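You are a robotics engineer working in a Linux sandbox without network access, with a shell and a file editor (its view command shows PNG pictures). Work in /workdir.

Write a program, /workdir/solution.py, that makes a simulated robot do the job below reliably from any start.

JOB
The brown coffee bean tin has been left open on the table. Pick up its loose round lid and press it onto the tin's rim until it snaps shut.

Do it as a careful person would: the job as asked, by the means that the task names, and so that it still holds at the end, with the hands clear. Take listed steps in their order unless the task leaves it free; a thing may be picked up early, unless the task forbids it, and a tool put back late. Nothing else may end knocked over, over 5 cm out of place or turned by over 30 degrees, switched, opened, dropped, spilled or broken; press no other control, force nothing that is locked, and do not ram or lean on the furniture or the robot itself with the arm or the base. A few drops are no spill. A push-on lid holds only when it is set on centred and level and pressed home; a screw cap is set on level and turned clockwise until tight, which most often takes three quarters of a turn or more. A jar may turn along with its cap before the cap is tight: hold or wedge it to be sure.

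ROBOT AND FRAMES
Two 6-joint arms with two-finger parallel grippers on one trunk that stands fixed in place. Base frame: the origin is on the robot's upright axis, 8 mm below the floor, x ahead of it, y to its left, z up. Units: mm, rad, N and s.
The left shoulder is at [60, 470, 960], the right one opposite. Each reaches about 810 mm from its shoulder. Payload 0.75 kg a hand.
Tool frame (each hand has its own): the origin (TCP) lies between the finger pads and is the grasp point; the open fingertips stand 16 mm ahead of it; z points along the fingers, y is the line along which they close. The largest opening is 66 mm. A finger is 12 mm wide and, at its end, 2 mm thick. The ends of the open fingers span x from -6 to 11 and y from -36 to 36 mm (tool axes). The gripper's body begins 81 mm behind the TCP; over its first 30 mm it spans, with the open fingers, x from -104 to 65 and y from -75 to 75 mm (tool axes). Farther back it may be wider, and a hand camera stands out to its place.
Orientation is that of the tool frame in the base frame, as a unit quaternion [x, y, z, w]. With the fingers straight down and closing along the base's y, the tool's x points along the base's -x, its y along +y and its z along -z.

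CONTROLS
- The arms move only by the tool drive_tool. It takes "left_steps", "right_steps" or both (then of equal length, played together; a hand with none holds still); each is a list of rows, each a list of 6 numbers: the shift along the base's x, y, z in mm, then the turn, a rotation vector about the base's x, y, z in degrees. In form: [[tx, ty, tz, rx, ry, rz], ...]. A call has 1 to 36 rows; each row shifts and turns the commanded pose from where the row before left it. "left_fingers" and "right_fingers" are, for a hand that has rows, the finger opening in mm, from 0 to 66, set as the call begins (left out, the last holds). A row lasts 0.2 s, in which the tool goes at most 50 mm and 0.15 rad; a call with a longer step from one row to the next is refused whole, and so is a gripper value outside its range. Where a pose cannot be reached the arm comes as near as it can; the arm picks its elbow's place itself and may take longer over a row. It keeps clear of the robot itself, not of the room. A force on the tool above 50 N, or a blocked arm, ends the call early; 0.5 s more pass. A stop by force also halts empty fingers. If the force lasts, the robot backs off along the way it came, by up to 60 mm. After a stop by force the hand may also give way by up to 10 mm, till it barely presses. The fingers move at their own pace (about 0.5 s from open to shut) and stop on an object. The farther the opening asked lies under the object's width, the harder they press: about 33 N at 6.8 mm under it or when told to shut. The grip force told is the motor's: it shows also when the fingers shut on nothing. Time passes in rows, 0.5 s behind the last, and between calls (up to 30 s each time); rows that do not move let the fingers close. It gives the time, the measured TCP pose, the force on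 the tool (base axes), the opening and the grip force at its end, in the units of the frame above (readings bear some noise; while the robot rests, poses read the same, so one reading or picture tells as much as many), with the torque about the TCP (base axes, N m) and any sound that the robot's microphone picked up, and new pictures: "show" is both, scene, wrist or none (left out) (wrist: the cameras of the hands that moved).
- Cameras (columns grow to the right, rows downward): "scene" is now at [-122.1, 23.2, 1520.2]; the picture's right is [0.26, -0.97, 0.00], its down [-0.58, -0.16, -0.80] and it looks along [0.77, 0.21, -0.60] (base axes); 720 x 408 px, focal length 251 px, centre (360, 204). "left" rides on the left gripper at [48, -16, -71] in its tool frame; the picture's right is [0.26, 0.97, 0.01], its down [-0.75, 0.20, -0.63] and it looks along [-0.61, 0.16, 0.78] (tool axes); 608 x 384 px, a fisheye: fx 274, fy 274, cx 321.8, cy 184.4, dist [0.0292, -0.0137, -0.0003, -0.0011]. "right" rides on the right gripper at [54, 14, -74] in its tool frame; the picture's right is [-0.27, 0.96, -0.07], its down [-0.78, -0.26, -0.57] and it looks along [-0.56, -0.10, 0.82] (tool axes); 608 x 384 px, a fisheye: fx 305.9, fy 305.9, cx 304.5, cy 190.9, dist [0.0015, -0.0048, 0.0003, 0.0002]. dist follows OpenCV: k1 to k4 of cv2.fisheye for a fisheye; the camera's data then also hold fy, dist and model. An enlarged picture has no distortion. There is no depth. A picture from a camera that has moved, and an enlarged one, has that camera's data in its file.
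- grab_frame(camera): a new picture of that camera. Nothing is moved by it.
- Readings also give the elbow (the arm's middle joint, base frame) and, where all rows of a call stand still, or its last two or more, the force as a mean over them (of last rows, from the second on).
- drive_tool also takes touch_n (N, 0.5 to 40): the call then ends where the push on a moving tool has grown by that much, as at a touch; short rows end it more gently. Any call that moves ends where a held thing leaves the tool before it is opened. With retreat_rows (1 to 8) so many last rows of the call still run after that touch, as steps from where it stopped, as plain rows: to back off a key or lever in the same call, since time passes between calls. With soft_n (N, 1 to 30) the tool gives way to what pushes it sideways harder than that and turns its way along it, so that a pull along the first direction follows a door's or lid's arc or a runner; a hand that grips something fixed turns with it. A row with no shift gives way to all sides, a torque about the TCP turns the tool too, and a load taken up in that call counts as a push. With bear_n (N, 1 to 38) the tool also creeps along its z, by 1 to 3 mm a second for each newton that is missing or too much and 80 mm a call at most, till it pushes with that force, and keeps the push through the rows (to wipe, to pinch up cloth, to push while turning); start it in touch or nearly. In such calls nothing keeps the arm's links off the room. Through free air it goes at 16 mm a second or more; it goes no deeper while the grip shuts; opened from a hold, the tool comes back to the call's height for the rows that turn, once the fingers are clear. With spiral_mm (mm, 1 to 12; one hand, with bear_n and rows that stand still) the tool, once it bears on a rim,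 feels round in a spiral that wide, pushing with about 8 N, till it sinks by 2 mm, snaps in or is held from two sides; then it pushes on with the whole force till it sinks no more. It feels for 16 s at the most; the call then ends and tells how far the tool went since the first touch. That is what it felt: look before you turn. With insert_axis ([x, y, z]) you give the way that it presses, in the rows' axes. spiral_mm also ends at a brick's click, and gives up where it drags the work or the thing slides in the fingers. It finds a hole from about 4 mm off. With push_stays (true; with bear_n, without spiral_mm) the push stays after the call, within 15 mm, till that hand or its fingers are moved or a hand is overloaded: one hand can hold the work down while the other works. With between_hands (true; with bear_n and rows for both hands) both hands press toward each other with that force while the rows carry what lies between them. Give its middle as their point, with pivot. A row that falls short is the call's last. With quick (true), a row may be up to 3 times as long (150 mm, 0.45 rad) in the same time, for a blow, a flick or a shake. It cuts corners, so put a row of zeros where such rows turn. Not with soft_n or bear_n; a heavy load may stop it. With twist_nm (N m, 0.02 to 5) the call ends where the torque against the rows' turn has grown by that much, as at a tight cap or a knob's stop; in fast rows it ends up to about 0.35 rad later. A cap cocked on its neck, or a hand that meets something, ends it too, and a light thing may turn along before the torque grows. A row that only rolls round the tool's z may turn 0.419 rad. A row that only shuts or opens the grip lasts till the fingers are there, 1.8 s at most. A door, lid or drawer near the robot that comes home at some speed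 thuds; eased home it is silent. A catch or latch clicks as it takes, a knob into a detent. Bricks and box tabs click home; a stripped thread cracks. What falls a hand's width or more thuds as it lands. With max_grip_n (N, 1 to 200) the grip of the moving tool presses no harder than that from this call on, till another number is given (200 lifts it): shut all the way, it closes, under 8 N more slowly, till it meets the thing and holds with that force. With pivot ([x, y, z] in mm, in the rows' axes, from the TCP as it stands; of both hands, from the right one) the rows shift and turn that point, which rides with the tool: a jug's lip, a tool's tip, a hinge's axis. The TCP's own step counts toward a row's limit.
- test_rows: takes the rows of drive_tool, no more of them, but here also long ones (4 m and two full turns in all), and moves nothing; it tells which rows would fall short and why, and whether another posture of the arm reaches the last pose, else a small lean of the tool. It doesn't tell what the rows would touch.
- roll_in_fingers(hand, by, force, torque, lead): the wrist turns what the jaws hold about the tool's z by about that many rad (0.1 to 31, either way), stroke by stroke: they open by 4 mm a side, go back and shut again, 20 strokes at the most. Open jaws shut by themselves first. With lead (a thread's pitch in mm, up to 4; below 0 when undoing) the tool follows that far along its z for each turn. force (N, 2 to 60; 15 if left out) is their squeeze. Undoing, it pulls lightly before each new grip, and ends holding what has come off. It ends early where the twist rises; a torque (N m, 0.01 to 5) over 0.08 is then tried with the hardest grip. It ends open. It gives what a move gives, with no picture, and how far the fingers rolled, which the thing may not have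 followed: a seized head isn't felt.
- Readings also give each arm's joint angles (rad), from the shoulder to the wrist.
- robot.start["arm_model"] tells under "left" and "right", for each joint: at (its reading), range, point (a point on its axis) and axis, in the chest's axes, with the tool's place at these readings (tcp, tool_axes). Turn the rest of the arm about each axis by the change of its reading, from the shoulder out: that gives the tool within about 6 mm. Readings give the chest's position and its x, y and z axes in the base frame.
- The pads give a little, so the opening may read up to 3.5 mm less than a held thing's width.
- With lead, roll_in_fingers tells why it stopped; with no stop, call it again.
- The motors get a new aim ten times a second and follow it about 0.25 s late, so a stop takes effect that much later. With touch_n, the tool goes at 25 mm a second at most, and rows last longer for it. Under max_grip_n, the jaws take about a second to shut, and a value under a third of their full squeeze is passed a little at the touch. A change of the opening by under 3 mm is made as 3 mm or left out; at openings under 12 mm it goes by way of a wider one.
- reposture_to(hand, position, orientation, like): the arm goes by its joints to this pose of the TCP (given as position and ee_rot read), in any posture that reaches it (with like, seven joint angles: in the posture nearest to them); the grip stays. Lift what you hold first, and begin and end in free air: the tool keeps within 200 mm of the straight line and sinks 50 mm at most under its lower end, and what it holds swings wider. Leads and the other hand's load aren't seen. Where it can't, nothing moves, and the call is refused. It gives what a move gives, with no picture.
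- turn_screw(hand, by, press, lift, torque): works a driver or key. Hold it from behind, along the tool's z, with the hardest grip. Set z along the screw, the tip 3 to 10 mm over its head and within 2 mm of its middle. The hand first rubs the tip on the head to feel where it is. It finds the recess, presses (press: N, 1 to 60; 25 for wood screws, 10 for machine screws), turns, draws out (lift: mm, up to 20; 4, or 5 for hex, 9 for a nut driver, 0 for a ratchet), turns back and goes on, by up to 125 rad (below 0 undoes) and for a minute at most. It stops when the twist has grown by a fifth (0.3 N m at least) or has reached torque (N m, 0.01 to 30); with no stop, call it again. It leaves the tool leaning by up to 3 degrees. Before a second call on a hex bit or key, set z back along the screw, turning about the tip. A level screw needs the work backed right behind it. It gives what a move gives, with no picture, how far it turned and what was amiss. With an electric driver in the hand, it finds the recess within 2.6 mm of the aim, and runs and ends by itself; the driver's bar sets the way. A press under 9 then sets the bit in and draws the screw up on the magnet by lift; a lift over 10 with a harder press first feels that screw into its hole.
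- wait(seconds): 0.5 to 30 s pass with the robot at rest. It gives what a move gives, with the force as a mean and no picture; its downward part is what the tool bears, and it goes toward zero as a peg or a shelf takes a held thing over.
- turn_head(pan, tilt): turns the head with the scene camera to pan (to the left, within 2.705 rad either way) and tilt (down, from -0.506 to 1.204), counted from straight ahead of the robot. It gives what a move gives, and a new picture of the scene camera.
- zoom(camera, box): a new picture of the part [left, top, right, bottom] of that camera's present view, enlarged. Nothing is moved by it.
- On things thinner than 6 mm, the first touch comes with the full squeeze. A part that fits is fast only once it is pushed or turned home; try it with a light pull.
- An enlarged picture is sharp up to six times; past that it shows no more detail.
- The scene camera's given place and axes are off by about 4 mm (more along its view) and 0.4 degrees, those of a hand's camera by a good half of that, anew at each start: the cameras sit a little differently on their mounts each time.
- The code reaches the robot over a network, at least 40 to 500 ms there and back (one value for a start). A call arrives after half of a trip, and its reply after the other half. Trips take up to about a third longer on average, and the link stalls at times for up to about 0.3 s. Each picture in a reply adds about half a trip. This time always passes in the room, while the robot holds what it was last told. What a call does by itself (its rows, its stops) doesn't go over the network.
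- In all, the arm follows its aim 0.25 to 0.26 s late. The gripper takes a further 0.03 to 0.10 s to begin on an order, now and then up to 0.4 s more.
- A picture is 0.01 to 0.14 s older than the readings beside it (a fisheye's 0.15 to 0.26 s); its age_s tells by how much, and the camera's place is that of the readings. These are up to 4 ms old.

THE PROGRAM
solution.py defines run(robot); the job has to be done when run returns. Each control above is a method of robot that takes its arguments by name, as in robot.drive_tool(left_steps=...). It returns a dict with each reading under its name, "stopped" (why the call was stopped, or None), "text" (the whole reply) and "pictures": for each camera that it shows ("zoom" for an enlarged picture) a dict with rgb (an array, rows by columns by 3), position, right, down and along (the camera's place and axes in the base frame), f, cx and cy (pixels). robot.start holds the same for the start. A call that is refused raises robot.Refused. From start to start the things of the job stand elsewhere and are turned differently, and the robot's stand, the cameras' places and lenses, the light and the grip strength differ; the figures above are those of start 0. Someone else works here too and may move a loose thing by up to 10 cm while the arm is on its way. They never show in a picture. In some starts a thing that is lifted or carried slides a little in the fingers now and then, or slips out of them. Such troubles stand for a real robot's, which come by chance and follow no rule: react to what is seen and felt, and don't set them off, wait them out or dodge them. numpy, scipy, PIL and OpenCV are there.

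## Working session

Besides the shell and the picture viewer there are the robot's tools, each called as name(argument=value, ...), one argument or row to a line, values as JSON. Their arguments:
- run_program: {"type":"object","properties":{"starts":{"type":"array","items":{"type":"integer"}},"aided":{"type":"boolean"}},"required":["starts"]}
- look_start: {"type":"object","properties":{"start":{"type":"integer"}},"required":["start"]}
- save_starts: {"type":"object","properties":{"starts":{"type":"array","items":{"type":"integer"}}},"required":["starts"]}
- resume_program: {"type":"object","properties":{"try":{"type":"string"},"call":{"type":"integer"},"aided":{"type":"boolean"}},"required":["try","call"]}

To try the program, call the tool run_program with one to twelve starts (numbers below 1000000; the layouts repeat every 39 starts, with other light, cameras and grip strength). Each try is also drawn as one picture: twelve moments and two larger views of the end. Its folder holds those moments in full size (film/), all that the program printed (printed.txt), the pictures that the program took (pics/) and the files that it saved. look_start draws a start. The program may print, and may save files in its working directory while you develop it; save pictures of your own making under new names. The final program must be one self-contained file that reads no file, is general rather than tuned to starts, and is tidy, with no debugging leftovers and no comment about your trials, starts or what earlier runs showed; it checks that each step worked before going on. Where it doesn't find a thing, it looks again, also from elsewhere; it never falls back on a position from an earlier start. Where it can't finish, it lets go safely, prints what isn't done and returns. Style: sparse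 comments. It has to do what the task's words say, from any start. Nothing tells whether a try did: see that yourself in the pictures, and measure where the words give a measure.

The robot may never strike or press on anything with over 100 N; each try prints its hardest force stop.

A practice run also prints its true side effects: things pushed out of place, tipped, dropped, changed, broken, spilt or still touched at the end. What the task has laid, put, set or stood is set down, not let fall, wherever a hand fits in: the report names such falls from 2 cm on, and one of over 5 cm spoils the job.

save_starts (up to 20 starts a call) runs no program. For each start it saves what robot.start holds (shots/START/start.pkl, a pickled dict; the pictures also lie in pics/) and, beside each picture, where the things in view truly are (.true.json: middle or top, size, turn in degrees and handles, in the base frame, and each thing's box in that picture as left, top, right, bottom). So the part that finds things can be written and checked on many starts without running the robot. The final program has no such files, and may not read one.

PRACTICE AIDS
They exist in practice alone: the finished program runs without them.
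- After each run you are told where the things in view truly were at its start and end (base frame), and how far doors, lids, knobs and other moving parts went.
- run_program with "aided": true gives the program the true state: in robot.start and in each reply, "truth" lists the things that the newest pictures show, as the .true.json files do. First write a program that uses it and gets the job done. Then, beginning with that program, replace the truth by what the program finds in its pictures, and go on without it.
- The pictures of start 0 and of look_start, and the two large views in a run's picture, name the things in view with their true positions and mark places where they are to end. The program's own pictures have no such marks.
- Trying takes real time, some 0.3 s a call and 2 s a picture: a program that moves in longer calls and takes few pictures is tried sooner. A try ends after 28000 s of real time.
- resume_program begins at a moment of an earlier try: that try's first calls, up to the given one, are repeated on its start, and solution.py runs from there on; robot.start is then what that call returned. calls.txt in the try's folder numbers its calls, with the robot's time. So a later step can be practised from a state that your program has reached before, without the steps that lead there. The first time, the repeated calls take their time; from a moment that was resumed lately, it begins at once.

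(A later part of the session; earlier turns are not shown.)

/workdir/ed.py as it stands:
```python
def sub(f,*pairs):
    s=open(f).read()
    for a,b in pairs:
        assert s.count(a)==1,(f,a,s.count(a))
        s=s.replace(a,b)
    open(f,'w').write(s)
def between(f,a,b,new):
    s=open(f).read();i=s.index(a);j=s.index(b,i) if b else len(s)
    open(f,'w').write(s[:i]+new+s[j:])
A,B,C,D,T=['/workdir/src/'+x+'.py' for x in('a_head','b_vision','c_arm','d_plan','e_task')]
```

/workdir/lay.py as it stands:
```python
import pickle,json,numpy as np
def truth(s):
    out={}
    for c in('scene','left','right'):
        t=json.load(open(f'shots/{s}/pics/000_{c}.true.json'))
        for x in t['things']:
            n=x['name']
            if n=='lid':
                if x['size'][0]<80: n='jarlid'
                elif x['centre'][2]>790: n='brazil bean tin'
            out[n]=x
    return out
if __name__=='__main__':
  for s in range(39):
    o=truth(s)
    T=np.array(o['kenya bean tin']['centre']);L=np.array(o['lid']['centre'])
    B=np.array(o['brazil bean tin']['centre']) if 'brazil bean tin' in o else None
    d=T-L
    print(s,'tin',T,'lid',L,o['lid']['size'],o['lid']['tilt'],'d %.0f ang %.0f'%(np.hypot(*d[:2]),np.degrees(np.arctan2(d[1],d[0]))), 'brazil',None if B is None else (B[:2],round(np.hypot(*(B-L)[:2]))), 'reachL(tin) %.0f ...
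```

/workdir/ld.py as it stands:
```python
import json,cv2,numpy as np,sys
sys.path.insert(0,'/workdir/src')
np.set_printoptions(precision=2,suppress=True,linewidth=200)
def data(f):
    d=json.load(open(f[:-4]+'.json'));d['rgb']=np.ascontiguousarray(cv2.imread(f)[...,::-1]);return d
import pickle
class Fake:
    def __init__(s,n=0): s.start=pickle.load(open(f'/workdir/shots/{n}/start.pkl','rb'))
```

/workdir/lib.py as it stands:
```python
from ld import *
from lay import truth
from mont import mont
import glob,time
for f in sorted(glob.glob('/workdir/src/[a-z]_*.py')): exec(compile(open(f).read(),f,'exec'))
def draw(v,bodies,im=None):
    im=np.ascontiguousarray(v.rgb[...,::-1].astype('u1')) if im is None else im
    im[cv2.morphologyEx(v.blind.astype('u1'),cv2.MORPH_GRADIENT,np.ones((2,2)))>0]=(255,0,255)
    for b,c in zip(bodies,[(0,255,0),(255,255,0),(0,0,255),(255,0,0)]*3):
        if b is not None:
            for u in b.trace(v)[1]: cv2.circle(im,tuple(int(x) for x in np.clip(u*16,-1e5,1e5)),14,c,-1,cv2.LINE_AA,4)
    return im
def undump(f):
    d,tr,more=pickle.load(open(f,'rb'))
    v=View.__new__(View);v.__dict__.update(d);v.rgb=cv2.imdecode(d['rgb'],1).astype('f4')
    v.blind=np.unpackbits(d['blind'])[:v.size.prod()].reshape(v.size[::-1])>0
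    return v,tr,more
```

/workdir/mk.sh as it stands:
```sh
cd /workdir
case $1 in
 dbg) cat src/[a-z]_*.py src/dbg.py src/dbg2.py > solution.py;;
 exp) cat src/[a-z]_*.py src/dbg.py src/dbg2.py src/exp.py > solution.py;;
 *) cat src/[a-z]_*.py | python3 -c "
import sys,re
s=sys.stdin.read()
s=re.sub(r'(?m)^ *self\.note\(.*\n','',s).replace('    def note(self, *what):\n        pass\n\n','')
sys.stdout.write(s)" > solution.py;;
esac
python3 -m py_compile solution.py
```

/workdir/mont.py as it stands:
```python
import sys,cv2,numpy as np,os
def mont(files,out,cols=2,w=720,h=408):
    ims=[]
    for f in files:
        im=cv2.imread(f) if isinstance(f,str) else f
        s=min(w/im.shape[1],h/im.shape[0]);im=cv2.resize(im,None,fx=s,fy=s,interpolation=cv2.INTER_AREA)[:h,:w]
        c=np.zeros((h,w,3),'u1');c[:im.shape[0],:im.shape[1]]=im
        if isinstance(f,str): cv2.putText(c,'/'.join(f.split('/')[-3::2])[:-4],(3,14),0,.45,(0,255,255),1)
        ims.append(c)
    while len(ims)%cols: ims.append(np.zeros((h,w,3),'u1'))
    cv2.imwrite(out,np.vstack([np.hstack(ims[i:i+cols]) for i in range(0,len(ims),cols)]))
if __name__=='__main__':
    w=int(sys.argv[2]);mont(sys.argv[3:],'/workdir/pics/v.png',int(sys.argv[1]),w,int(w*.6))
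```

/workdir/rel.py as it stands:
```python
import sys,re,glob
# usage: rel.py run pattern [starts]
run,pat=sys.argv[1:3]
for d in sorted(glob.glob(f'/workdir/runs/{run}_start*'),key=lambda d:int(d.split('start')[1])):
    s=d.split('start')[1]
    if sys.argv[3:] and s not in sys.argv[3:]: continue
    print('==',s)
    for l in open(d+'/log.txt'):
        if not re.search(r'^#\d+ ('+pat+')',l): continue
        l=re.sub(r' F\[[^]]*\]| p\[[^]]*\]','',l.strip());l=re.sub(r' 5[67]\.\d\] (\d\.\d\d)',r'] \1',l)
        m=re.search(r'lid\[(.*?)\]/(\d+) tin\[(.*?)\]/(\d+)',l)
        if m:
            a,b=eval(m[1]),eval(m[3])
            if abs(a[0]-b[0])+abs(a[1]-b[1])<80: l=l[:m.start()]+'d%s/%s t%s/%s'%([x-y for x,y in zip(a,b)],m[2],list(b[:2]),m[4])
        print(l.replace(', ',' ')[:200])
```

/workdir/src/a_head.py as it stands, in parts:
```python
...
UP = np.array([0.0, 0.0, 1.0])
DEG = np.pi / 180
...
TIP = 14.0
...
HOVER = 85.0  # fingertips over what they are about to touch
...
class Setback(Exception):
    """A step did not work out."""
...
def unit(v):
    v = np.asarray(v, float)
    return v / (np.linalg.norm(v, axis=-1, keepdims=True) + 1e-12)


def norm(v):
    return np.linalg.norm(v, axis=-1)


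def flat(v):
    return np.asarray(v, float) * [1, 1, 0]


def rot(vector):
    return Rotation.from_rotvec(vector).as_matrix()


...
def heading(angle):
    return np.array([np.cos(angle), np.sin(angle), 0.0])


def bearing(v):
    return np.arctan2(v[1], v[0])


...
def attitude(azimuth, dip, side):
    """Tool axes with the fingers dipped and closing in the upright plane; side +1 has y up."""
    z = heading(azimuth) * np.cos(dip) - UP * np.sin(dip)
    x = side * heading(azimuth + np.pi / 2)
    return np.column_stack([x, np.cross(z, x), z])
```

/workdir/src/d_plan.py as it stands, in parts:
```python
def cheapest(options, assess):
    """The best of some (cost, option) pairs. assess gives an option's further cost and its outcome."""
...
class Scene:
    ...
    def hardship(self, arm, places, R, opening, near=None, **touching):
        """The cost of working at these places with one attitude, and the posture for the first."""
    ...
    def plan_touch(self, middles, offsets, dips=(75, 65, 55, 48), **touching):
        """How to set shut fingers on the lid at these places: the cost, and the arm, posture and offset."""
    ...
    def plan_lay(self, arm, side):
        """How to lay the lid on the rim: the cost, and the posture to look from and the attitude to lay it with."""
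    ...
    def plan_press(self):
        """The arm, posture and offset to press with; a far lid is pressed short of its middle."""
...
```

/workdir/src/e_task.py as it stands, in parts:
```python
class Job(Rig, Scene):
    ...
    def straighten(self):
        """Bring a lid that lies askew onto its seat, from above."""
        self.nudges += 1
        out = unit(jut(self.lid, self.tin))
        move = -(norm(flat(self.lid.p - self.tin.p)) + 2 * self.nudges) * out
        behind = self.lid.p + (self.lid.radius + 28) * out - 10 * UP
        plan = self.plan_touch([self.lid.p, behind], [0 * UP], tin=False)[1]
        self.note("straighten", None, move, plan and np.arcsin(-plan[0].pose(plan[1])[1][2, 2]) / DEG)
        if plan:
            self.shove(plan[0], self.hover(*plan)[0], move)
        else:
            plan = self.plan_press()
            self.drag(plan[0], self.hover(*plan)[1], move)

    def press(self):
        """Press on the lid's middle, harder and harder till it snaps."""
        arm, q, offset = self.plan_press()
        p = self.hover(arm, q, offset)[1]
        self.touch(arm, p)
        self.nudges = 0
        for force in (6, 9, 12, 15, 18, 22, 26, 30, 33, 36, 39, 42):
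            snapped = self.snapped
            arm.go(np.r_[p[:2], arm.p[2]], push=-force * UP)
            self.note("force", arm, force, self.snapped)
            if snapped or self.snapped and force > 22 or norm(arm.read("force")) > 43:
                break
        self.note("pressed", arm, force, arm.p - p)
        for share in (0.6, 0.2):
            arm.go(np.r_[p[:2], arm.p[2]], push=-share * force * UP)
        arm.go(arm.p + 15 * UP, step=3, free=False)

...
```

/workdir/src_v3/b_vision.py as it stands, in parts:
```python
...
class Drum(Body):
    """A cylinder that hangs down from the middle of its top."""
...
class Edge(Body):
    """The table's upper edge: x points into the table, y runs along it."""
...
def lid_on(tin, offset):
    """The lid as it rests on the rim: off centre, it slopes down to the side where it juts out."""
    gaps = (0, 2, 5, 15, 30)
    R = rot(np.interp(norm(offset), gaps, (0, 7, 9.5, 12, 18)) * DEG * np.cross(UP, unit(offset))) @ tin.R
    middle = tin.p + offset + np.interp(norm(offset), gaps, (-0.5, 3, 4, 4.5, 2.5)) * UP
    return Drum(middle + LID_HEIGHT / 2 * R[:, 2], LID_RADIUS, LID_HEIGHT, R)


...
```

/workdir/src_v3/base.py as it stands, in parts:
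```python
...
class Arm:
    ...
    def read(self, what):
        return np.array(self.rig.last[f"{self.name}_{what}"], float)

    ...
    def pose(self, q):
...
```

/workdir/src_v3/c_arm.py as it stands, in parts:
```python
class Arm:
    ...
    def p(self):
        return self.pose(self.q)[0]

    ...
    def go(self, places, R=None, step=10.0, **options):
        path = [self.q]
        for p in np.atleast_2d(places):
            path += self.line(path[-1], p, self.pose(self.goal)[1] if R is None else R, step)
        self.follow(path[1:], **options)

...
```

```bash
cd /workdir && cat > e6.py <<'E'
from ed import *
between(D,"    def plan_touch","    def plan_slide",'''    def plan_touch(self, middles, offsets, **touching):
        """How to set shut fingers on the lid at these places: the cost, and the arm, posture and offset."""
        def assess(arm, R, offset):
            places = [middle + offset - TIP * R[:, 2] + height * UP for height in (HOVER, 0) for middle in middles]
            cost, q = self.hardship(arm, places, R, 0, **touching)
            return cost, (arm, q, offset)

        # Flat fingers reach farther; the hand then rolls its camera up, to keep a knuckle off the lid.
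        slants = [(75, 0), (65, 0), (55, 0), (48, 0), (55, 60), (48, 60), (40, 60), (32, 60)]
        options = []
        for arm, side, (dip, roll), skew in product(self.arms, (1, -1), slants, (0, 20, -20, 40, -40)):
            reach = flat(np.mean(middles, axis=0) - arm.shoulder)
            R = attitude(bearing(reach) + skew * DEG, dip * DEG, side) @ rot(side * roll * DEG * UP)
            cost = 0.02 * (75 - dip) ** 2 + 0.3 * roll + 0.1 * abs(skew) + 0.01 * norm(reach)
            cost += 4 * (1 - R[:, 0] @ self.edge.inward)
            options += [(cost + 0.2 * norm(offset - offsets[0]), (arm, R, offset)) for offset in offsets]
        return cheapest(options, assess)

''')
between(D,"    def plan_press","    def route",'''    def plan_press(self):
        """The arm, posture and offset to press with; a lid too far off is pressed short of its middle."""
        near = unit(flat(min((arm.shoulder - self.lid.p for arm in self.arms), key=norm)))
        for short in (0, 12, 24):
            plan = self.plan_touch([self.lid.p], [flat(self.tin.p - self.lid.p) / 2 + short * near], tin=False)[1]
            if plan:
                return plan
        raise Setback("the tin is out of reach")

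''')
E
python3 e6.py; cat > t9.py <<'E'
from lib import *
j=Job(Fake(19));a=j.arms[1]
j.edge=Edge([400,0,713],np.eye(3))
def sh(plan):
    if not plan: return None
    R=plan[0].pose(plan[1])[1]
    return plan[0].name[0],'dip %.0f xup %.2f skew %.0f off %.0f'%(np.arcsin(-R[2,2])/DEG,R[2,0],(bearing(R[:,2])-bearing(j.tin.p-plan[0].shoulder))/DEG,norm(plan[2]))
for d in (460,520,580,610,640,660,680,700,720,740,760,775,790):
    j.tin=Drum(np.r_[a.shoulder[:2],829]+d*heading(.5),42,116);j.lid=lid_on(j.tin,0*UP)
    try: p=j.plan_press()
    except Setback: p=None
    res=[]
    for ang in (0.5,2,-1,3.6):
        out=heading(ang);j.lid=lid_on(j.tin,4*out)
        res.append(sh(j.plan_touch([j.lid.p,j.lid.p+(45.5+28)*out-10*UP],[0*UP],tin=False)[1]))
    l=j.plan_lay(a,1)[1]
    print(d,'lay',l and round(np.arcsin(-l[1][2,2])/DEG),'press',sh(p),'\n    str',res)
E
python3 t9.py
```

```text
460 lay -9 press ('r', 'dip 75 xup -0.00 skew -0 off 0') 
    str [('r', 'dip 75 xup 0.00 skew 40 off 0'), ('r', 'dip 75 xup -0.00 skew 5 off 0'), ('r', 'dip 75 xup -0.00 skew -5 off 0'), ('r', 'dip 75 xup 0.00 skew 0 off 0')]
520 lay -9 press ('r', 'dip 75 xup -0.00 skew 0 off 0') 
    str [('r', 'dip 75 xup -0.00 skew 0 off 0'), ('r', 'dip 75 xup -0.00 skew 5 off 0'), ('r', 'dip 75 xup 0.00 skew -5 off 0'), ('r', 'dip 75 xup -0.00 skew 0 off 0')]
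580 lay -9 press ('r', 'dip 75 xup 0.00 skew -0 off 0') 
    str [('r', 'dip 55 xup 0.50 skew -40 off 0'), ('r', 'dip 75 xup 0.00 skew 4 off 0'), ('r', 'dip 75 xup -0.00 skew -4 off 0'), ('r', 'dip 75 xup -0.00 skew 0 off 0')]
610 lay -9 press ('r', 'dip 75 xup 0.00 skew -0 off 0') 
    str [('r', 'dip 55 xup 0.50 skew -0 off 0'), ('r', 'dip 65 xup 0.00 skew 4 off 0'), ('r', 'dip 65 xup -0.00 skew -4 off 0'), ('r', 'dip 75 xup 0.00 skew 0 off 0')]
640 lay -9 press ('r', 'dip 65 xup -0.00 skew 0 off 0') 
    str [None, ('r', 'dip 65 xup -0.00 skew 4 off 0'), ('r', 'dip 65 xup 0.00 skew -4 off 0'), ('r', 'dip 65 xup -0.00 skew 0 off 0')]
660 lay -9 press ('r', 'dip 55 xup 0.50 skew 0 off 0') 
    str [None, ('r', 'dip 55 xup -0.00 skew 4 off 0'), ('r', 'dip 55 xup -0.00 skew -4 off 0'), ('r', 'dip 55 xup -0.00 skew 0 off 0')]
680 lay -9 press ('r', 'dip 55 xup 0.50 skew -0 off 0') 
    str [None, ('r', 'dip 55 xup -0.00 skew 3 off 0'), ('r', 'dip 55 xup -0.00 skew -3 off 0'), ('r', 'dip 55 xup -0.00 skew 0 off 0')]
700 lay -9 press ('r', 'dip 48 xup 0.58 skew 0 off 0') 
    str [None, ('r', 'dip 48 xup 0.58 skew 3 off 0'), ('r', 'dip 48 xup 0.58 skew -3 off 0'), ('r', 'dip 48 xup -0.00 skew 20 off 0')]
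720 lay -9 press ('r', 'dip 40 xup 0.66 skew 20 off 0') 
    str [None, ('r', 'dip 40 xup 0.66 skew 3 off 0'), ('r', 'dip 40 xup 0.66 skew -3 off 0'), ('r', 'dip 48 xup 0.00 skew 0 off 0')]
740 lay -6 press ('r', 'dip 40 xup 0.66 skew 0 off 0') 
    str [None, ('r', 'dip 32 xup 0.73 skew 23 off 0'), ('r', 'dip 32 xup 0.73 skew -23 off 0'), ('r', 'dip 32 xup 0.73 skew -20 off 0')]
760 lay 0 press ('r', 'dip 32 xup 0.73 skew -20 off 12') 
    str [None, None, None, ('r', 'dip 32 xup 0.73 skew 0 off 0')]
775 lay None press ('r', 'dip 32 xup 0.73 skew -0 off 24') 
    str [None, None, None, None]
790 lay None press None 
    str [None, None, None, None]
```

```bash
cd /workdir && cat > e7.py <<'E'
from ed import *
sub(T,("""        behind = self.lid.p + (self.lid.radius + 28) * out - 10 * UP
        plan = self.plan_touch([self.lid.p, behind], [0 * UP], tin=False)[1]
""","""        plan = self.plan_touch([self.lid.p, self.lid.p + (self.lid.radius + 30) * out], [0 * UP], tin=False)[1]
"""),
("""            arm.go(np.r_[p[:2], arm.p[2]], push=-force * UP)
""","""            drift = flat(arm.p - p)
            arm.go(arm.p - drift * (norm(drift) > 4), push=-force * UP)
"""),
("""norm(arm.read("force")) > 43""","""norm(arm.read("force")) > 45"""),
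("arm.go(np.r_[p[:2], arm.p[2]], push=-share * force * UP)","arm.go(arm.p, push=-share * force * UP)"))
E
python3 e7.py; sh mk.sh dbg
```

```text
(no output)
```

run_program(
  starts=[19,24,27,28,29,30,31,32,33,34,35,37],
  aided=true,
)

```text
start 19: the program ran to its end; ended at 145 s after 77 calls; force stops 0; side effects: none; picture: runs/035_start19/film.png
truly, at the start (base frame, mm): kenya bean tin middle [599.0, -203.0, 769.0], turned 125.0 degrees; lid middle [497.0, 35.0, 717.0], turned -79.0 degrees; lid middle [684.0, 242.0, 825.0], turned -126.0 degrees; brazil bean tin middle [684.0, 242.0, 769.0], turned -126.0 degrees
truly, at the end (base frame, mm): kenya bean tin middle [609.0, -203.0, 769.0], turned 127.0 degrees
The lid has snapped shut on the tin.

start 24: the program ran to its end; ended at 176 s after 72 calls; force stops 0; side effects: none; picture: runs/035_start24/film.png
truly, at the start (base frame, mm): kenya bean tin middle [591.0, -144.0, 774.0], turned -89.0 degrees; lid middle [535.0, 47.0, 722.0], turned -63.0 degrees; lid middle [682.0, 172.0, 829.0], turned -79.0 degrees; brazil bean tin middle [682.0, 172.0, 774.0], turned -79.0 degrees
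truly, at the end (base frame, mm): kenya bean tin middle [605.0, -141.0, 774.0], turned -89.0 degrees
The lid has snapped shut on the tin.

start 27: the program ran to its end; ended at 152 s after 83 calls; force stops 0; side effects: none; picture: runs/035_start27/film.png
truly, at the start (base frame, mm): kenya bean tin middle [589.0, -182.0, 787.0], turned -79.0 degrees; lid middle [499.0, 144.0, 735.0], turned -98.0 degrees; lid middle [644.0, 254.0, 843.0], turned -55.0 degrees; brazil bean tin middle [644.0, 254.0, 787.0], turned -55.0 degrees
truly, at the end (base frame, mm): kenya bean tin middle [597.0, -184.0, 787.0], turned -75.0 degrees
The lid has snapped shut on the tin.

start 28: the program ran to its end; ended at 226 s after 110 calls; force stops 0; side effects: none; picture: runs/035_start28/film.png
truly, at the start (base frame, mm): kenya bean tin middle [556.0, -102.0, 771.0], turned -138.0 degrees; lid middle [479.0, 134.0, 719.0], turned -82.0 degrees; table wiping cloth middle [609.0, -347.0, 713.0], its own corners [[477.0, -258.0, 714.0], [517.0, -473.0, 714.0], [734.0, -433.0, 714.0], [694.0, -219.0, 714.0]], 100% lying open; lid middle [606.0, 318.0, 826.0], turned -86.0 degrees; brazil bean tin middle [606.0, 318.0, 771.0], turned -86.0 degrees
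truly, at the end (base frame, mm): kenya bean tin middle [564.0, -99.0, 771.0], turned -139.0 degrees; lid middle [606.0, 318.0, 826.0], turned -86.0 degrees
The lid has snapped shut on the tin.

start 29: the program ran to its end; ended at 172 s after 77 calls; force stops 0; side effects: none; picture: runs/035_start29/film.png
truly, at the start (base frame, mm): kenya bean tin middle [455.0, 7.0, 774.0], turned -166.0 degrees; lid middle [515.0, 115.0, 722.0], turned -104.0 degrees; lid middle [724.0, 166.0, 830.0], turned -160.0 degrees; table wiping cloth middle [198.0, -280.0, 717.0], its own corners [[192.0, -121.0, 717.0], [42.0, -279.0, 717.0], [201.0, -432.0, 717.0], [351.0, -274.0, 717.0]], 100% lying open; brazil bean tin middle [724.0, 166.0, 774.0], turned -160.0 degrees
truly, at the end (base frame, mm): kenya bean tin middle [459.0, 4.0, 774.0], turned -167.0 degrees; lid middle [495.0, -452.0, 800.0], turned -128.0 degrees; spray bottle trigger middle [631.0, -580.0, 942.0], turned to -0.0 degrees (shut 0.0, open 20.0); onion jar middle [495.0, -452.0, 760.0], turned -128.0 degrees; spray bottle middle [603.0, -604.0, 851.0], turned -140.0 degrees; table wiping cloth middle [198.0, -280.0, 717.0], its own corners [[192.0, -121.0, 717.0], [42.0, -279.0, 717.0], [201.0, -432.0, 717.0], [351.0, -274.0, 717.0]], 100% lying open; linen napkin middle [411.0, -661.0, 717.0], its own corners [[416.0, -470.0, 717.0], [227.0, -648.0, 717.0], [404.0, -842.0, 717.0], [594.0, -664.0, 717.0]], 100% lying open
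truly, parts that move: spray bottle trigger turns from 0 (shut) to 20 (open) degrees: -0 at the start, -0 to -0 on the way, -0 at the end
The lid has snapped shut on the tin.

start 30: the program ran to its end; ended at 140 s after 74 calls; force stops 0; side effects: none; picture: runs/035_start30/film.png
truly, at the start (base frame, mm): kenya bean tin middle [570.0, -160.0, 783.0], turned 7.0 degrees; lid middle [516.0, 40.0, 731.0], turned -61.0 degrees; table wiping cloth middle [608.0, -468.0, 725.0], its own corners [[484.0, -369.0, 725.0], [506.0, -586.0, 725.0], [725.0, -564.0, 725.0], [703.0, -347.0, 725.0]], 100% lying open; lid middle [678.0, 136.0, 838.0], turned -69.0 degrees; brazil bean tin middle [678.0, 136.0, 783.0], turned -69.0 degrees; lid middle [856.0, -341.0, 809.0], turned -62.0 degrees
truly, at the end (base frame, mm): kenya bean tin middle [578.0, -161.0, 783.0], turned 8.0 degrees
The lid has snapped shut on the tin.

start 31: the program ran to its end; ended at 140 s after 77 calls; force stops 0; side effects: none; picture: runs/035_start31/film.png
truly, at the start (base frame, mm): kenya bean tin middle [662.0, -254.0, 771.0], turned 151.0 degrees; lid middle [526.0, -5.0, 719.0], turned -111.0 degrees; lid middle [668.0, 139.0, 826.0], turned -133.0 degrees; brazil bean tin middle [668.0, 139.0, 771.0], turned -133.0 degrees; table wiping cloth middle [658.0, -486.0, 714.0], its own corners [[526.0, -398.0, 714.0], [567.0, -612.0, 714.0], [783.0, -572.0, 714.0], [742.0, -357.0, 714.0]], 100% lying open
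truly, at the end (base frame, mm): kenya bean tin middle [665.0, -253.0, 771.0], turned 151.0 degrees
The lid has snapped shut on the tin.

start 32: the program ran to its end; ended at 183 s after 84 calls; force stops 0; side effects: none; picture: runs/035_start32/film.png
truly, at the start (base frame, mm): kenya bean tin middle [585.0, -226.0, 776.0], turned 154.0 degrees; table wiping cloth middle [604.0, -444.0, 719.0], its own corners [[476.0, -349.0, 719.0], [507.0, -565.0, 719.0], [724.0, -535.0, 719.0], [694.0, -319.0, 719.0]], 100% lying open; lid middle [486.0, 48.0, 724.0], turned -115.0 degrees
truly, at the end (base frame, mm): kenya bean tin middle [658.0, -201.0, 776.0], turned 158.0 degrees
The lid has snapped shut on the tin.

start 33: the program ran to its end; ended at 160 s after 77 calls; force stops 0; side effects: none; picture: runs/035_start33/film.png
truly, at the start (base frame, mm): kenya bean tin middle [561.0, -96.0, 780.0], turned -121.0 degrees; lid middle [494.0, 18.0, 728.0], turned -66.0 degrees
truly, at the end (base frame, mm): kenya bean tin middle [565.0, -94.0, 780.0], turned -122.0 degrees
The lid has snapped shut on the tin.

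start 34: the program ran to its end; ended at 143 s after 75 calls; force stops 0; side effects: none; picture: runs/035_start34/film.png
truly, at the start (base frame, mm): kenya bean tin middle [565.0, -109.0, 770.0], turned -59.0 degrees; lid middle [633.0, 263.0, 825.0], turned -126.0 degrees; lid middle [567.0, 39.0, 718.0], turned -75.0 degrees; brazil bean tin middle [633.0, 263.0, 770.0], turned -126.0 degrees
truly, at the end (base frame, mm): kenya bean tin middle [578.0, -102.0, 770.0], turned -59.0 degrees
The lid has snapped shut on the tin.

start 35: the program ran to its end; ended at 156 s after 77 calls; force stops 0; side effects: none; picture: runs/035_start35/film.png
truly, at the start (base frame, mm): kenya bean tin middle [508.0, -103.0, 785.0], turned -178.0 degrees; lid middle [410.0, 216.0, 840.0], turned -88.0 degrees; lid middle [385.0, 27.0, 733.0], turned -78.0 degrees; brazil bean tin middle [410.0, 216.0, 785.0], turned -88.0 degrees
truly, at the end (base frame, mm): kenya bean tin middle [512.0, -100.0, 785.0], turned -179.0 degrees; lid middle [410.0, 216.0, 840.0], turned -88.0 degrees; brazil bean tin middle [410.0, 216.0, 785.0], turned -88.0 degrees; menu sheet middle [520.0, 551.0, 728.0], its own corners [[353.0, 479.0, 727.0], [532.0, 369.0, 727.0], [687.0, 623.0, 727.0], [508.0, 732.0, 727.0]], 100% lying open
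The lid has snapped shut on the tin.

start 37: the program ran to its end; ended at 147 s after 73 calls; force stops 0; side effects: none; picture: runs/035_start37/film.png
truly, at the start (base frame, mm): kenya bean tin middle [508.0, -73.0, 775.0], turned 29.0 degrees; lid middle [416.0, 222.0, 831.0], turned 11.0 degrees; brazil bean tin middle [416.0, 222.0, 775.0], turned 11.0 degrees; lid middle [425.0, 14.0, 723.0], turned 18.0 degrees
truly, at the end (base frame, mm): kenya bean tin middle [512.0, -65.0, 775.0], turned 28.0 degrees; lid middle [416.0, 222.0, 831.0], turned 11.0 degrees; brazil bean tin middle [416.0, 222.0, 775.0], turned 11.0 degrees; menu sheet middle [549.0, 541.0, 718.0], its own corners [[382.0, 471.0, 718.0], [560.0, 360.0, 718.0], [717.0, 612.0, 718.0], [539.0, 723.0, 718.0]], 100% lying open
The lid has snapped shut on the tin.
```

```bash
cd /workdir; python3 rel.py 035 'SETBACK|open|pushed|pressed|straighten|droop|shove|after' | cut -c1-200; grep -h force runs/035_start24/log.txt runs/035_start34/log.txt | cut -c1-170
```

```text
== 19
#20 after l err[-0.4 -0.4 0.2] w0.0 | 19.22 || lid[440 33 717]/0 tin[599 -203 769]/0
#46 open r err[0.1 0.9 -0.6] w40.1 |  || d[-10 -3 61]/10 t[602 -202]/0
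#52 pushed r err[-0.6 -0.5 -0.8] w0.0 | 3 [-11.8 -2.8 0.0] || d[0 0 57]/1 t[606 -201]/0
#71 pressed r err[1.3 0.1 0.1] w0.0 | 22 [2.1 -1.4 -0.2] || d[0 0 56]/0 t[609 -202]/0
== 24
#19 after l err[-1.1 1.0 -1.2] w0.0 | 14.95 || lid[472 48 722]/0 tin[591 -144 774]/0
#45 open r err[0.2 0.6 -0.6] w39.9 |  || d[-7 2 61]/10 t[593 -144]/0
#51 pushed r err[-0.4 -0.7 -0.4] w0.0 | 3 [-9.6 2.3 0.0] || d[0 0 56]/0 t[597 -145]/0
#66 pressed r err[1.5 0.1 0.1] w0.0 | 12 [4.0 1.1 2.2] || d[0 0 55]/0 t[603 -143]/0
== 27
#20 after l err[-0.3 1.3 -0.5] w0.0 | 19.31 || lid[439 133 735]/0 tin[589 -182 787]/0
#52 open r err[0.5 0.5 0.0] w40.2 |  || d[-12 5 62]/13 t[593 -183]/0
#58 pushed r err[-0.7 0.4 -1.0] w0.0 | 3 [-11.5 4.0 0.0] || d[0 0 57]/0 t[596 -184]/0
#77 pressed r err[-0.1 0.1 0.1] w0.0 | 22 [1.6 0.7 3.0] || d[0 0 56]/0 t[598 -183]/0
== 28
#24 SETBACK the lid is not where it was || lid[478 130 719]/0 tin[556 -102 771]/0
#33 shove l err[-0.4 -1.3 0.3] w0.0 |  || lid[478 130 719]/0 tin[556 -102 771]/0
#37 after l err[0.7 -1.2 2.0] w0.0 | 42.96 || lid[447 83 719]/0 tin[556 -102 771]/0
#47 shove l err[1.1 0.5 1.1] w0.0 |  || lid[447 83 719]/0 tin[556 -102 771]/0
#51 after l err[-0.8 2.4 -1.6] w0.0 | 23.01 || lid[432 34 719]/0 tin[556 -102 771]/0
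#77 open r err[1.3 -1.0 -0.8] w39.9 |  || d[-10 1 61]/11 t[559 -100]/0
#83 pushed r err[0.4 0.8 1.3] w0.0 | 3 [-11.4 -2.6 0.0] || d[3 1 56]/2 t[562 -100]/2
#104 pressed r err[-0.5 0.4 -0.5] w0.0 | 33 [-0.6 -2.6 -1.6] || d[0 0 55]/0 t[564 -99]/0
== 29
#20 after l err[-0.6 1.7 -2.7] w0.0 | 20.39 || lid[482 154 722]/0 tin[455 7 774]/0
#46 open l err[1.0 -0.5 0.6] w39.8 |  || d[-6 9 61]/11 t[457 4]/0
#52 pushed l err[0.3 0.1 -0.8] w0.0 | 3 [-6.4 10.0 0.0] || d[0 0 57]/0 t[458 3]/0
#71 pressed r err[-0.6 -0.3 0.0] w0.0 | 22 [-0.5 -0.3 -1.5] || d[0 0 56]/0 t[458 4]/0
== 30
#20 after l err[0.1 0.6 0.4] w0.0 | 18.80 || lid[461 39 731]/0 tin[570 -160 783]/0
#46 open r err[-0.1 -0.4 2.3] w39.8 |  || d[-7 3 61]/10 t[571 -160]/0
#52 pushed r err[-0.9 0.1 1.1] w0.0 | 3 [-9.6 4.5 0.0] || d[0 -1 57]/1 t[576 -162]/0
#68 pressed r err[0.2 0.0 -0.1] w0.0 | 15 [1.8 -0.1 2.1] || d[0 0 55]/0 t[578 -161]/0
== 31
#20 after l err[-3.1 1.1 -0.8] w0.0 | 16.93 || lid[468 -32 719]/0 tin[662 -254 771]/0
#46 open r err[-0.9 1.1 2.8] w40.2 |  || d[-5 -2 60]/9 t[663 -254]/0
#52 pushed r err[-0.9 2.1 -0.4] w0.0 | 3 [-8.9 -3.2 0.0] || d[0 1 56]/0 t[665 -254]/0
#71 pressed r err[0.0 0.0 -0.0] w0.0 | 26 [-0.3 1.4 1.9] || d[0 0 55]/0 t[666 -253]/0
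== 32
#20 after l err[0.7 -0.1 -0.3] w0.0 | 21.84 || lid[442 45 724]/0 tin[585 -226 776]/0
#37 SETBACK things have been moved || lid[576 -251 906]/5 tin[647 -200 776]/0
#54 open r err[0.8 -0.4 -0.4] w39.8 |  || d[-12 5 61]/11 t[652 -201]/0
#60 pushed r err[-1.1 1.6 -1.6] w0.0 | 3 [-10.2 3.4 0.0] || d[0 0 57]/0 t[654 -202]/0
#78 pressed r err[-0.0 0.1 0.2] w0.0 | 22 [2.3 -0.7 1.0] || d[0 0 56]/0 t[658 -200]/0
== 33
#20 after l err[1.0 3.0 0.3] w0.0 | 16.67 || lid[436 15 728]/0 tin[561 -96 780]/0
#46 open r err[0.1 -0.2 -1.2] w40.0 |  || d[-7 0 60]/9 t[561 -96]/0
#52 pushed r err[0.1 1.2 -0.4] w0.0 | 3 [-9.2 -1.0 0.0] || d[0 0 57]/1 t[564 -95]/0
#71 pressed r err[-0.1 -0.0 -0.1] w0.0 | 26 [1.3 -1.5 1.1] || d[0 0 55]/0 t[565 -94]/0
== 34
#20 after l err[-0.2 1.2 1.3] w0.0 | 22.88 || lid[509 35 718]/0 tin[565 -109 770]/0
#46 open r err[0.1 0.1 2.0] w40.0 |  || d[-4 -3 60]/9 t[565 -108]/0
#52 pushed r err[-0.4 0.6 -0.1] w0.0 | 3 [-4.4 -4.5 0.0] || d[0 0 57]/1 t[568 -106]/0
#69 pressed r err[0.9 0.3 0.0] w0.0 | 18 [4.7 1.3 2.0] || d[0 0 55]/0 t[574 -104]/0
== 35
#20 after l err[-0.8 -0.0 -0.2] w0.0 | 21.43 || lid[356 -5 733]/0 tin[508 -103 785]/0
#46 open r err[-0.5 0.3 0.4] w39.8 |  || d[-6 -6 61]/10 t[510 -101]/0
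#52 pushed r err[-0.7 -0.2 -0.2] w0.0 | 3 [-9.5 -5.6 0.0] || d[0 0 57]/0 t[512 -100]/0
#71 pressed r err[-0.5 -0.3 0.1] w0.0 | 26 [-2.7 1.6 1.0] || d[0 0 55]/0 t[512 -100]/0
== 37
#20 after l err[1.2 -1.1 2.7] w0.0 | 18.22 || lid[385 -31 723]/0 tin[508 -73 775]/0
#46 open r err[-0.0 0.0 0.8] w40.0 |  || d[-4 -6 62]/10 t[510 -71]/0
#52 pushed r err[0.5 0.1 1.1] w0.0 | 3 [-2.0 -8.5 0.0] || d[0 0 57]/0 t[511 -66]/0
#67 pressed r err[0.3 0.2 -0.1] w0.0 | 12 [1.1 -0.1 4.1] || d[0 0 56]/0 t[512 -66]/0
#64 force r p[597.9 -144.8 853.7] err[1.2 0.6 0.1] F[-10  -6  10] w0.0 | 6 False || lid[600, -144, 830]/0 tin[599, -144, 774]/0
#65 force r p[599.4 -144.4 852.4] err[1.5 0.5 -1.3] F[-13  -8  11] w0.0 | 9 True || lid[602, -143, 829]/0 tin[602, -143, 774]/0
#66 force r p[600.9 -144.3 852.5] err[1.5 0.1 0.1] F[-4 -2 17] w0.0 | 12 True || lid[603, -143, 829]/0 tin[603, -143, 774]/0
#65 force r p[561.8 -105.4 852.1] err[0.7 -0.1 0.1] F[18 14  2] w0.0 | 6 False || lid[570, -106, 826]/0 tin[571, -105, 770]/0
#66 force r p[562.3 -105.8 851.9] err[0.4 -0.4 -0.2] F[17 13  8] w0.0 | 9 False || lid[571, -106, 826]/0 tin[571, -106, 770]/0
#67 force r p[563.8 -105.3 851.6] err[1.5 0.5 -0.3] F[-18 -12  15] w0.0 | 12 False || lid[572, -105, 826]/0 tin[571, -105, 770]/0
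#68 force r p[565.0 -104.3 850.7] err[1.2 1.0 -0.9] F[-20 -13  17] w0.0 | 15 True || lid[573, -104, 825]/0 tin[573, -104, 770]/0
#69 force r p[565.9 -104.0 850.8] err[0.9 0.3 0.0] F[-14 -10  23] w0.0 | 18 True || lid[574, -104, 825]/0 tin[574, -104, 770]/0
```

```bash
cd /workdir && cat > e7.py <<'E'
from ed import *
sub(T,("""            drift = flat(arm.p - p)
            arm.go(arm.p - drift * (norm(drift) > 4), push=-force * UP)
""","""            arm.go(np.r_[p[:2], arm.p[2]], push=-force * UP)
"""),
("arm.go(arm.p, push=-share * force * UP)","arm.go(np.r_[p[:2], arm.p[2]], push=-share * force * UP)"))
E
python3 e7.py; python3 rel.py 028 '.' 4 | sed -n 1,40p | cut -c1-190; for r in 029 031 035; do python3 rel.py $r 'head|lifted' | cut -c1-120; done
```

```text
== 4
#7 on tin [-10.8 8.1 6.6] [-0.5 10.4] 0.58 1.00 0.88 || tin[442 -218 777]/0
#7 survey 0.00 [449.9 -207.5 829.7] 0.99 [439.9 -7.9 724.9] 69.57 [638.9 231.8 832.7] || tin[442 -218 777]/0
#11 slide r err[-1.2 -0.1 -1.4] w0.0 | 68.55 69.57 1.00 [-52.6 22.7 0.0] [0.2 0.9 -0.2 -2.6 -1.2 -0.4] || lid[433 -19 725]/0 tin[442 -218 777]/0
#14 touch r err[1.8 1.4 0.6] w0.0 | [1.8 1.4 4.0] || lid[436 -17 725]/0 tin[442 -218 777]/0
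#19 after r err[0.3 0.3 0.5] w0.0 | 27.52 || lid[393 3 725]/0 tin[442 -218 777]/0
#23 on tin [-11.1 8.3 6.8] [-0.7 10.9] 0.58 1.00 0.88 || lid[393 3 725]/0 tin[442 -218 777]/0
#23 survey 0.00 [449.8 -207.5 829.7] 0.98 [399.8 13.3 724.5] 27.81 [635.6 231.6 832.7] || lid[393 3 725]/0 tin[442 -218 777]/0
#25 confirm [-0.0 -0.1 -0.0] 0.84 0.80 || lid[393 3 725]/0 tin[442 -218 777]/0
#28 near r err[-1.0 -1.2 -0.8] w31.8 | 24.00 54.00 [-2.8 -3.6 2.5] [0.6 1.1 -2.6 -5.8 3.6 -1.6] || lid[393 3 725]/0 tin[442 -218 777]/0
#30 around r err[-2.1 -0.7 -1.4] w31.8 |  || lid[393 3 725]/0 tin[442 -218 777]/0
#33 lifted r err[0.9 0.8 1.5] w10.7 |  || lid[421 19 767]/24 tin[442 -218 777]/0
#35 confirm [0.0 0.0 -0.0] 0.99 0.83 || d[13 -8 131]/9 t[442 -218]/0
#36 tin r err[0.7 -1.2 -1.1] w10.7 | [9.9 -9.4 -17.7] [-4.5 -4.6] 0.52 [-20.1 6.0 45.5] [-20.7 5.3 47.3] [0.0 57.3 1.7] 0.71 || d[13 -8 131]/9 t[442 -218]/0
#38 tin r err[1.3 -0.4 0.0] w10.7 | [-8.3 2.9 1.7] [-1.1 -4.1] 0.79 [-20.1 6.0 45.5] [-20.1 1.5 45.0] [-2.3 57.0 5.1] 0.77 || d[-2 -8 68]/6 t[442 -217]/0
#39 over r err[2.0 -1.5 7.4] w10.7 | -9.00 || d[-4 -7 62]/11 t[437 -217]/0
#41 in r err[1.3 -0.5 7.3] w10.7 | 0 || d[-5 -7 62]/12 t[442 -212]/0
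#44 open r err[-0.2 -0.1 1.6] w40.0 | 0 || lid[411 -269 818]/36 tin[443 -210 777]/0
#48 askew r err[-0.3 0.1 -0.1] w0.0 | [0.9 -2.4 -6.0] 0.84 [4.1 -0.6 5.4] [0.9 -2.7] 0.92 [4.0 -0.7 0.0] || lid[425 -297 725]/180 tin[443 -209 777]/0
#52 on tin [-10.4 9.2 6.5] [-0.0 12.2] 0.57 0.99 0.89 || lid[425 -297 725]/180 tin[443 -209 777]/0
#52 survey 0.00 [451.3 -199.3 829.7] 0.92 [434.7 -288.0 724.2] 49.39 [638.6 231.8 832.7] || lid[425 -297 725]/180 tin[443 -209 777]/0
#56 slide r err[-1.5 0.2 -1.8] w0.0 | 49.39 49.39 0.00 [-31.4 -1.4 -0.0] [0.9 1.0 -0.0 -1.5 -1.8 0.3] || lid[425 -297 725]/180 tin[443 -209 777]/0
#62 touch r err[-1.3 0.2 1.0] w0.0 | [-1.3 0.2 -8.5] || lid[428 -295 725]/180 tin[443 -209 777]/0
#67 after r err[0.6 -0.3 0.1] w0.0 | 23.15 || lid[399 -296 725]/180 tin[443 -209 777]/0
#71 on tin [-10.3 9.2 6.5] [0.1 12.2] 0.58 1.00 0.89 || lid[399 -296 725]/180 tin[443 -209 777]/0
#71 survey 0.00 [451.3 -199.3 829.7] 1.00 [408.2 -286.4 724.8] 23.02 [635.5 231.6 832.7] || lid[399 -296 725]/180 tin[443 -209 777]/0
#73 confirm [0.0 -0.1 -0.0] 0.90 0.96 || lid[399 -296 725]/180 tin[443 -209 777]/0
#76 near r err[-2.0 -0.8 -0.6] w31.8 | 24.00 54.00 [-3.5 -4.5 2.2] [2.8 0.5 -2.4 -4.5 2.2 -0.5] || lid[399 -296 725]/180 tin[443 -209 777]/0
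#78 around r err[0.4 -1.4 0.4] w31.8 |  || lid[399 -296 725]/180 tin[443 -209 777]/0
#81 lifted r err[1.0 -0.5 -0.1] w10.7 |  || lid[427 -279 768]/162 tin[452 -196 777]/0
#83 confirm [8.9 14.6 0.0] 1.00 0.85 || d[9 -31 129]/177 t[452 -195]/0
#83 SETBACK things have been moved || d[9 -31 129]/177 t[452 -195]/0
#86 survey 0.00 [460.1 -184.6 829.7] 0.98 None None [635.5 231.6 832.7] || lid[322 -477 1035]/87 tin[452 -195 777]/0
#88 confirm [0.0 -0.1 -0.0] 0.99 0.82 || d[7 -9 125]/176 t[452 -195]/0
#89 tin r err[0.4 1.4 0.2] w10.7 | [-2.6 2.2 4.9] [-3.7 -5.0] 0.61 [-20.1 6.0 45.5] [-7.2 9.4 46.8] [0.8 57.3 -1.7] 0.78 || d[6 -9 125]/176 t[452 -195]/0
#91 tin r err[-0.2 -0.0 0.4] w10.7 | [-8.3 5.7 -0.7] [1.3 1.0] 0.92 [-20.1 6.0 45.5] [-7.6 9.1 47.4] [0.4 57.2 -2.3] 0.80 || d[-5 -12 89]/165 t[452 -195]/0
#92 over r err[1.7 -0.1 2.0] w10.7 | -9.00 || d[-12 -7 71]/166 t[453 -194]/0
#94 in r err[0.5 -0.7 2.1] w10.7 | 0 || d[-11 -7 72]/166 t[456 -190]/0
#97 open r err[0.3 -0.0 0.2] w40.0 | 0 || d[-13 -9 64]/180 t[457 -189]/0
#101 askew r err[-0.8 1.1 -0.5] w0.0 | [5.8 -0.0 1.4] 0.98 [-1.4 3.9 7.0] [-1.0 -0.4] 0.86 [-1.2 1.5 0.0] || d[-13 -9 64]/180 t[457 -189]/0
== 2
#35 lifted r err[0.0 0.6 2.1] w11.2 |  || lid[473 28 782]/19 tin[504 -212 787]/0
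#42 head r err[-0.4 -1.2 -0.7] w10.9 | [-0.8 8.3 -0.3] [0.2 1.1 0.2] 0.97 0.49 || d[-15 1 79]/7 t[504 -212]/0
== 3
#66 lifted r err[1.2 1.3 1.9] w11.0 |  || lid[487 47 770]/20 tin[474 -205 778]/0
#73 head r err[-0.1 0.7 -1.4] w10.9 | [9.4 6.0 0.1] [-1.8 -2.5 -0.6] 0.98 0.56 || d[-10 2 83]/12 t[474 -205]/0
== 4
#35 lifted r err[2.1 0.8 2.1] w10.7 |  || lid[420 20 768]/22 tin[442 -218 777]/0
#48 head r err[-1.3 -0.5 -0.5] w10.7 | [2.4 2.1 -0.1] [1.6 1.1 0.2] 1.00 0.44 || d[-14 -6 81]/7 t[442 -218]/0
== 5
#35 lifted r err[0.2 0.1 -0.8] w10.9 |  || lid[401 93 765]/22 tin[558 -135 776]/0
#42 head r err[-1.2 2.0 -0.2] w10.9 | [-0.1 3.5 -0.0] [-0.7 -0.8 -0.2] 0.95 0.54 || d[-18 11 81]/10 t[558 -135]/0
== 10
#35 lifted r err[-0.6 -1.0 -2.0] w11.3 |  || lid[486 44 761]/14 tin[556 -215 776]/0
#42 head r err[1.0 -0.9 -0.0] w11.3 | [2.2 2.2 -0.3] [-1.4 -0.1 -0.2] 0.98 0.62 || d[-13 1 83]/10 t[556 -215]/0
== 11
#34 lifted r err[0.3 1.1 -1.1] w11.3 |  || lid[456 115 775]/19 tin[542 -214 781]/0
#41 head r err[1.2 -1.7 0.3] w10.9 | [4.9 1.9 -0.1] [-1.4 0.3 -0.2] 0.98 0.60 || d[-11 7 84]/11 t[542 -214]/0
== 13
#35 lifted r err[-0.9 -0.9 -1.6] w11.2 |  || lid[450 -79 762]/9 tin[594 -124 778]/0
#42 head r err[-0.0 -0.2 -0.2] w10.9 | [-2.6 0.5 -0.2] [1.0 1.7 0.3] 1.00 0.46 || d[-11 -10 81]/7 t[594 -124]/0
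== 14
#35 lifted r err[-0.9 0.6 0.2] w11.3 |  || lid[511 61 766]/17 tin[606 -144 774]/0
#42 head r err[-0.6 0.2 -0.8] w10.9 | [5.2 -0.3 -0.2] [-1.6 -0.3 -0.3] 0.98 0.64 || d[-13 0 84]/11 t[606 -144]/0
== 16
#35 lifted r err[0.2 -0.2 -0.6] w11.0 |  || lid[447 -2 766]/6 tin[630 -137 784]/0
#48 head r err[0.5 -0.9 -0.7] w11.0 | [-5.5 1.8 -0.4] [0.2 0.6 0.1] 0.97 0.50 || d[-14 -6 80]/8 t[630 -137]/0
== 17
#67 lifted r err[-0.2 0.7 0.3] w10.5 |  || lid[491 11 775]/18 tin[573 -174 788]/0
#74 head r err[-0.5 -0.7 -0.9] w10.5 | [0.4 4.2 -1.7] [2.7 -0.0 0.3] 0.96 0.66 || d[-17 4 79]/7 t[573 -174]/0
== 18
#35 lifted r err[-0.4 0.2 0.4] w10.9 |  || lid[463 88 760]/15 tin[630 -111 773]/0
#42 head r err[-1.1 -0.3 0.4] w10.9 | [1.9 2.9 -0.3] [-1.1 0.3 -0.1] 0.98 0.62 || d[-16 0 84]/9 t[630 -111]/0
== 19
#35 lifted r err[1.2 -0.4 0.8] w11.3 |  || lid[469 47 760]/19 tin[599 -203 769]/0
#42 head r err[-1.0 -0.3 -0.4] w11.2 | [2.2 1.3 -0.3] [-1.1 -1.1 -0.3] 0.98 0.61 || d[-16 4 83]/10 t[599 -203]/0
== 20
#35 lifted r err[0.3 -0.0 1.7] w11.0 |  || lid[516 -77 763]/7 tin[727 -205 780]/0
#53 head r err[-0.5 -0.8 -0.0] w10.7 | [-2.3 -1.0 -0.3] [-0.4 0.4 -0.0] 1.00 0.51 || d[-14 -7 82]/10 t[727 -205]/0
== 22
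#35 lifted r err[2.7 -0.4 0.4] w10.9 |  || lid[399 54 765]/10 tin[554 -95 781]/0
#42 head r err[0.2 -1.6 0.3] w10.9 | [-1.0 2.1 -0.1] [0.8 0.7 0.2] 1.00 0.51 || d[-11 -8 83]/7 t[554 -95]/0
== 23
#35 lifted r err[1.3 1.2 0.7] w10.8 |  || lid[457 -13 760]/24 tin[567 -219 774]/0
#53 head r err[-0.6 -0.2 -1.1] w10.6 | [-5.9 2.2 -0.6] [2.0 -0.1 0.2] 1.00 0.57 || d[-20 3 78]/6 t[567 -219]/0
== 24
#34 lifted r err[1.9 0.5 1.2] w11.0 |  || lid[499 59 761]/16 tin[661 -87 774]/0
#52 head r err[0.5 -0.7 0.8] w11.0 | [-5.4 -0.5 -0.4] [-0.2 0.1 -0.0] 1.00 0.49 || d[-16 -6 80]/8 t[661 -87]/0
== 25
#52 lifted r err[0.7 0.6 2.3] w10.8 |  || lid[522 36 768]/15 tin[544 -80 777]/0
#59 head r err[1.7 -1.8 -0.5] w10.8 | [-3.6 1.4 -0.2] [-0.6 0.4 -0.0] 1.00 0.46 || d[-12 -10 81]/9 t[544 -80]/0
== 26
#35 lifted r err[0.6 1.8 0.9] w11.2 |  || lid[515 40 766]/12 tin[606 -142 777]/0
#42 head r err[-0.0 0.1 -0.2] w11.2 | [4.7 -0.7 0.3] [-3.4 -1.3 -0.7] 0.98 0.62 || d[-13 -1 86]/13 t[606 -142]/0
== 19
#35 lifted r err[0.5 0.7 0.7] w11.3 |  || lid[468 48 760]/18 tin[599 -203 769]/0
#42 head r err[-0.2 0.1 -2.0] w11.3 | [2.8 2.5 -0.4] [-1.2 -1.4 -0.3] 0.96 0.64 || d[-15 5 81]/10 t[599 -203]/0
== 24
#34 lifted r err[0.4 1.4 1.7] w11.0 |  || lid[498 63 761]/16 tin[591 -144 774]/0
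#41 head r err[0.9 -0.6 -1.1] w11.0 | [-0.1 1.7 -0.7] [0.2 -0.3 0.0] 0.96 0.66 || d[-14 2 80]/9 t[591 -144]/0
== 27
#41 lifted r err[-0.6 0.5 -0.2] w11.1 |  || lid[463 152 772]/23 tin[589 -182 787]/0
#48 head r err[0.0 -0.6 -1.4] w11.1 | [2.8 1.9 -0.3] [3.3 -2.0 0.3] 0.98 0.59 || d[-11 8 79]/6 t[589 -182]/0
== 28
#66 lifted r err[0.7 -0.6 1.3] w11.0 |  || lid[457 47 761]/20 tin[556 -102 771]/0
#73 head r err[0.1 -1.1 0.1] w10.9 | [0.9 -1.1 -0.3] [-0.2 -0.4 -0.1] 1.00 0.55 || d[-16 -2 82]/9 t[556 -102]/0
== 29
#35 lifted l err[1.2 0.1 0.4] w10.8 |  || lid[498 135 754]/8 tin[455 7 774]/0
#42 head l err[0.5 0.7 -0.4] w10.8 | [-5.8 2.9 -0.1] [0.9 -0.4 0.1] 1.00 0.42 || d[-13 13 81]/9 t[455 7]/0
== 30
#35 lifted r err[-1.3 1.1 0.8] w10.7 |  || lid[487 54 767]/25 tin[570 -160 783]/0
#42 head r err[0.5 -1.2 -0.2] w10.8 | [2.5 3.5 -0.6] [2.4 -1.3 0.3] 0.96 0.59 || d[-11 7 80]/6 t[570 -160]/0
== 31
#35 lifted r err[-0.2 1.2 0.3] w11.1 |  || lid[493 -16 758]/13 tin[662 -254 771]/0
#42 head r err[0.0 1.8 -0.2] w11.1 | [0.3 -2.5 -0.1] [-2.8 -1.2 -0.6] 1.00 0.55 || d[-16 -3 84]/12 t[662 -254]/0
== 32
#35 lifted r err[-0.9 0.9 0.2] w11.1 |  || lid[470 58 767]/18 tin[647 -200 776]/0
#50 head r err[1.2 -1.0 -1.2] w10.9 | [1.3 -1.6 -0.1] [-0.9 -0.4 -0.2] 0.98 0.59 || d[-14 0 81]/10 t[647 -200]/0
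== 33
#35 lifted r err[-0.4 1.0 1.3] w11.2 |  || lid[464 30 772]/16 tin[561 -96 780]/0
#42 head r err[-0.8 0.3 -0.6] w10.8 | [0.7 0.8 -0.4] [-0.3 -0.9 -0.1] 0.98 0.61 || d[-17 0 81]/9 t[561 -96]/0
== 34
#35 lifted r err[0.4 -0.1 2.0] w10.8 |  || lid[535 50 759]/15 tin[565 -109 770]/0
#42 head r err[0.7 -0.7 0.7] w10.8 | [0.5 3.2 -0.3] [-0.5 -0.2 -0.1] 0.95 0.54 || d[-13 -5 84]/9 t[565 -109]/0
== 35
#35 lifted r err[0.4 -0.1 -0.3] w10.9 |  || lid[368 22 771]/14 tin[508 -103 785]/0
#42 head r err[-1.3 0.3 -0.3] w10.9 | [-0.3 0.4 -0.2] [1.3 2.5 0.3] 1.00 0.49 || d[-10 -9 80]/6 t[508 -103]/0
== 37
#35 lifted r err[1.0 0.3 0.9] w10.9 |  || lid[402 -6 764]/9 tin[508 -73 775]/0
#42 head r err[-0.7 0.1 0.0] w10.9 | [3.9 0.6 -0.1] [-1.7 0.1 -0.2] 1.00 0.55 || d[-7 -10 84]/11 t[508 -73]/0
```

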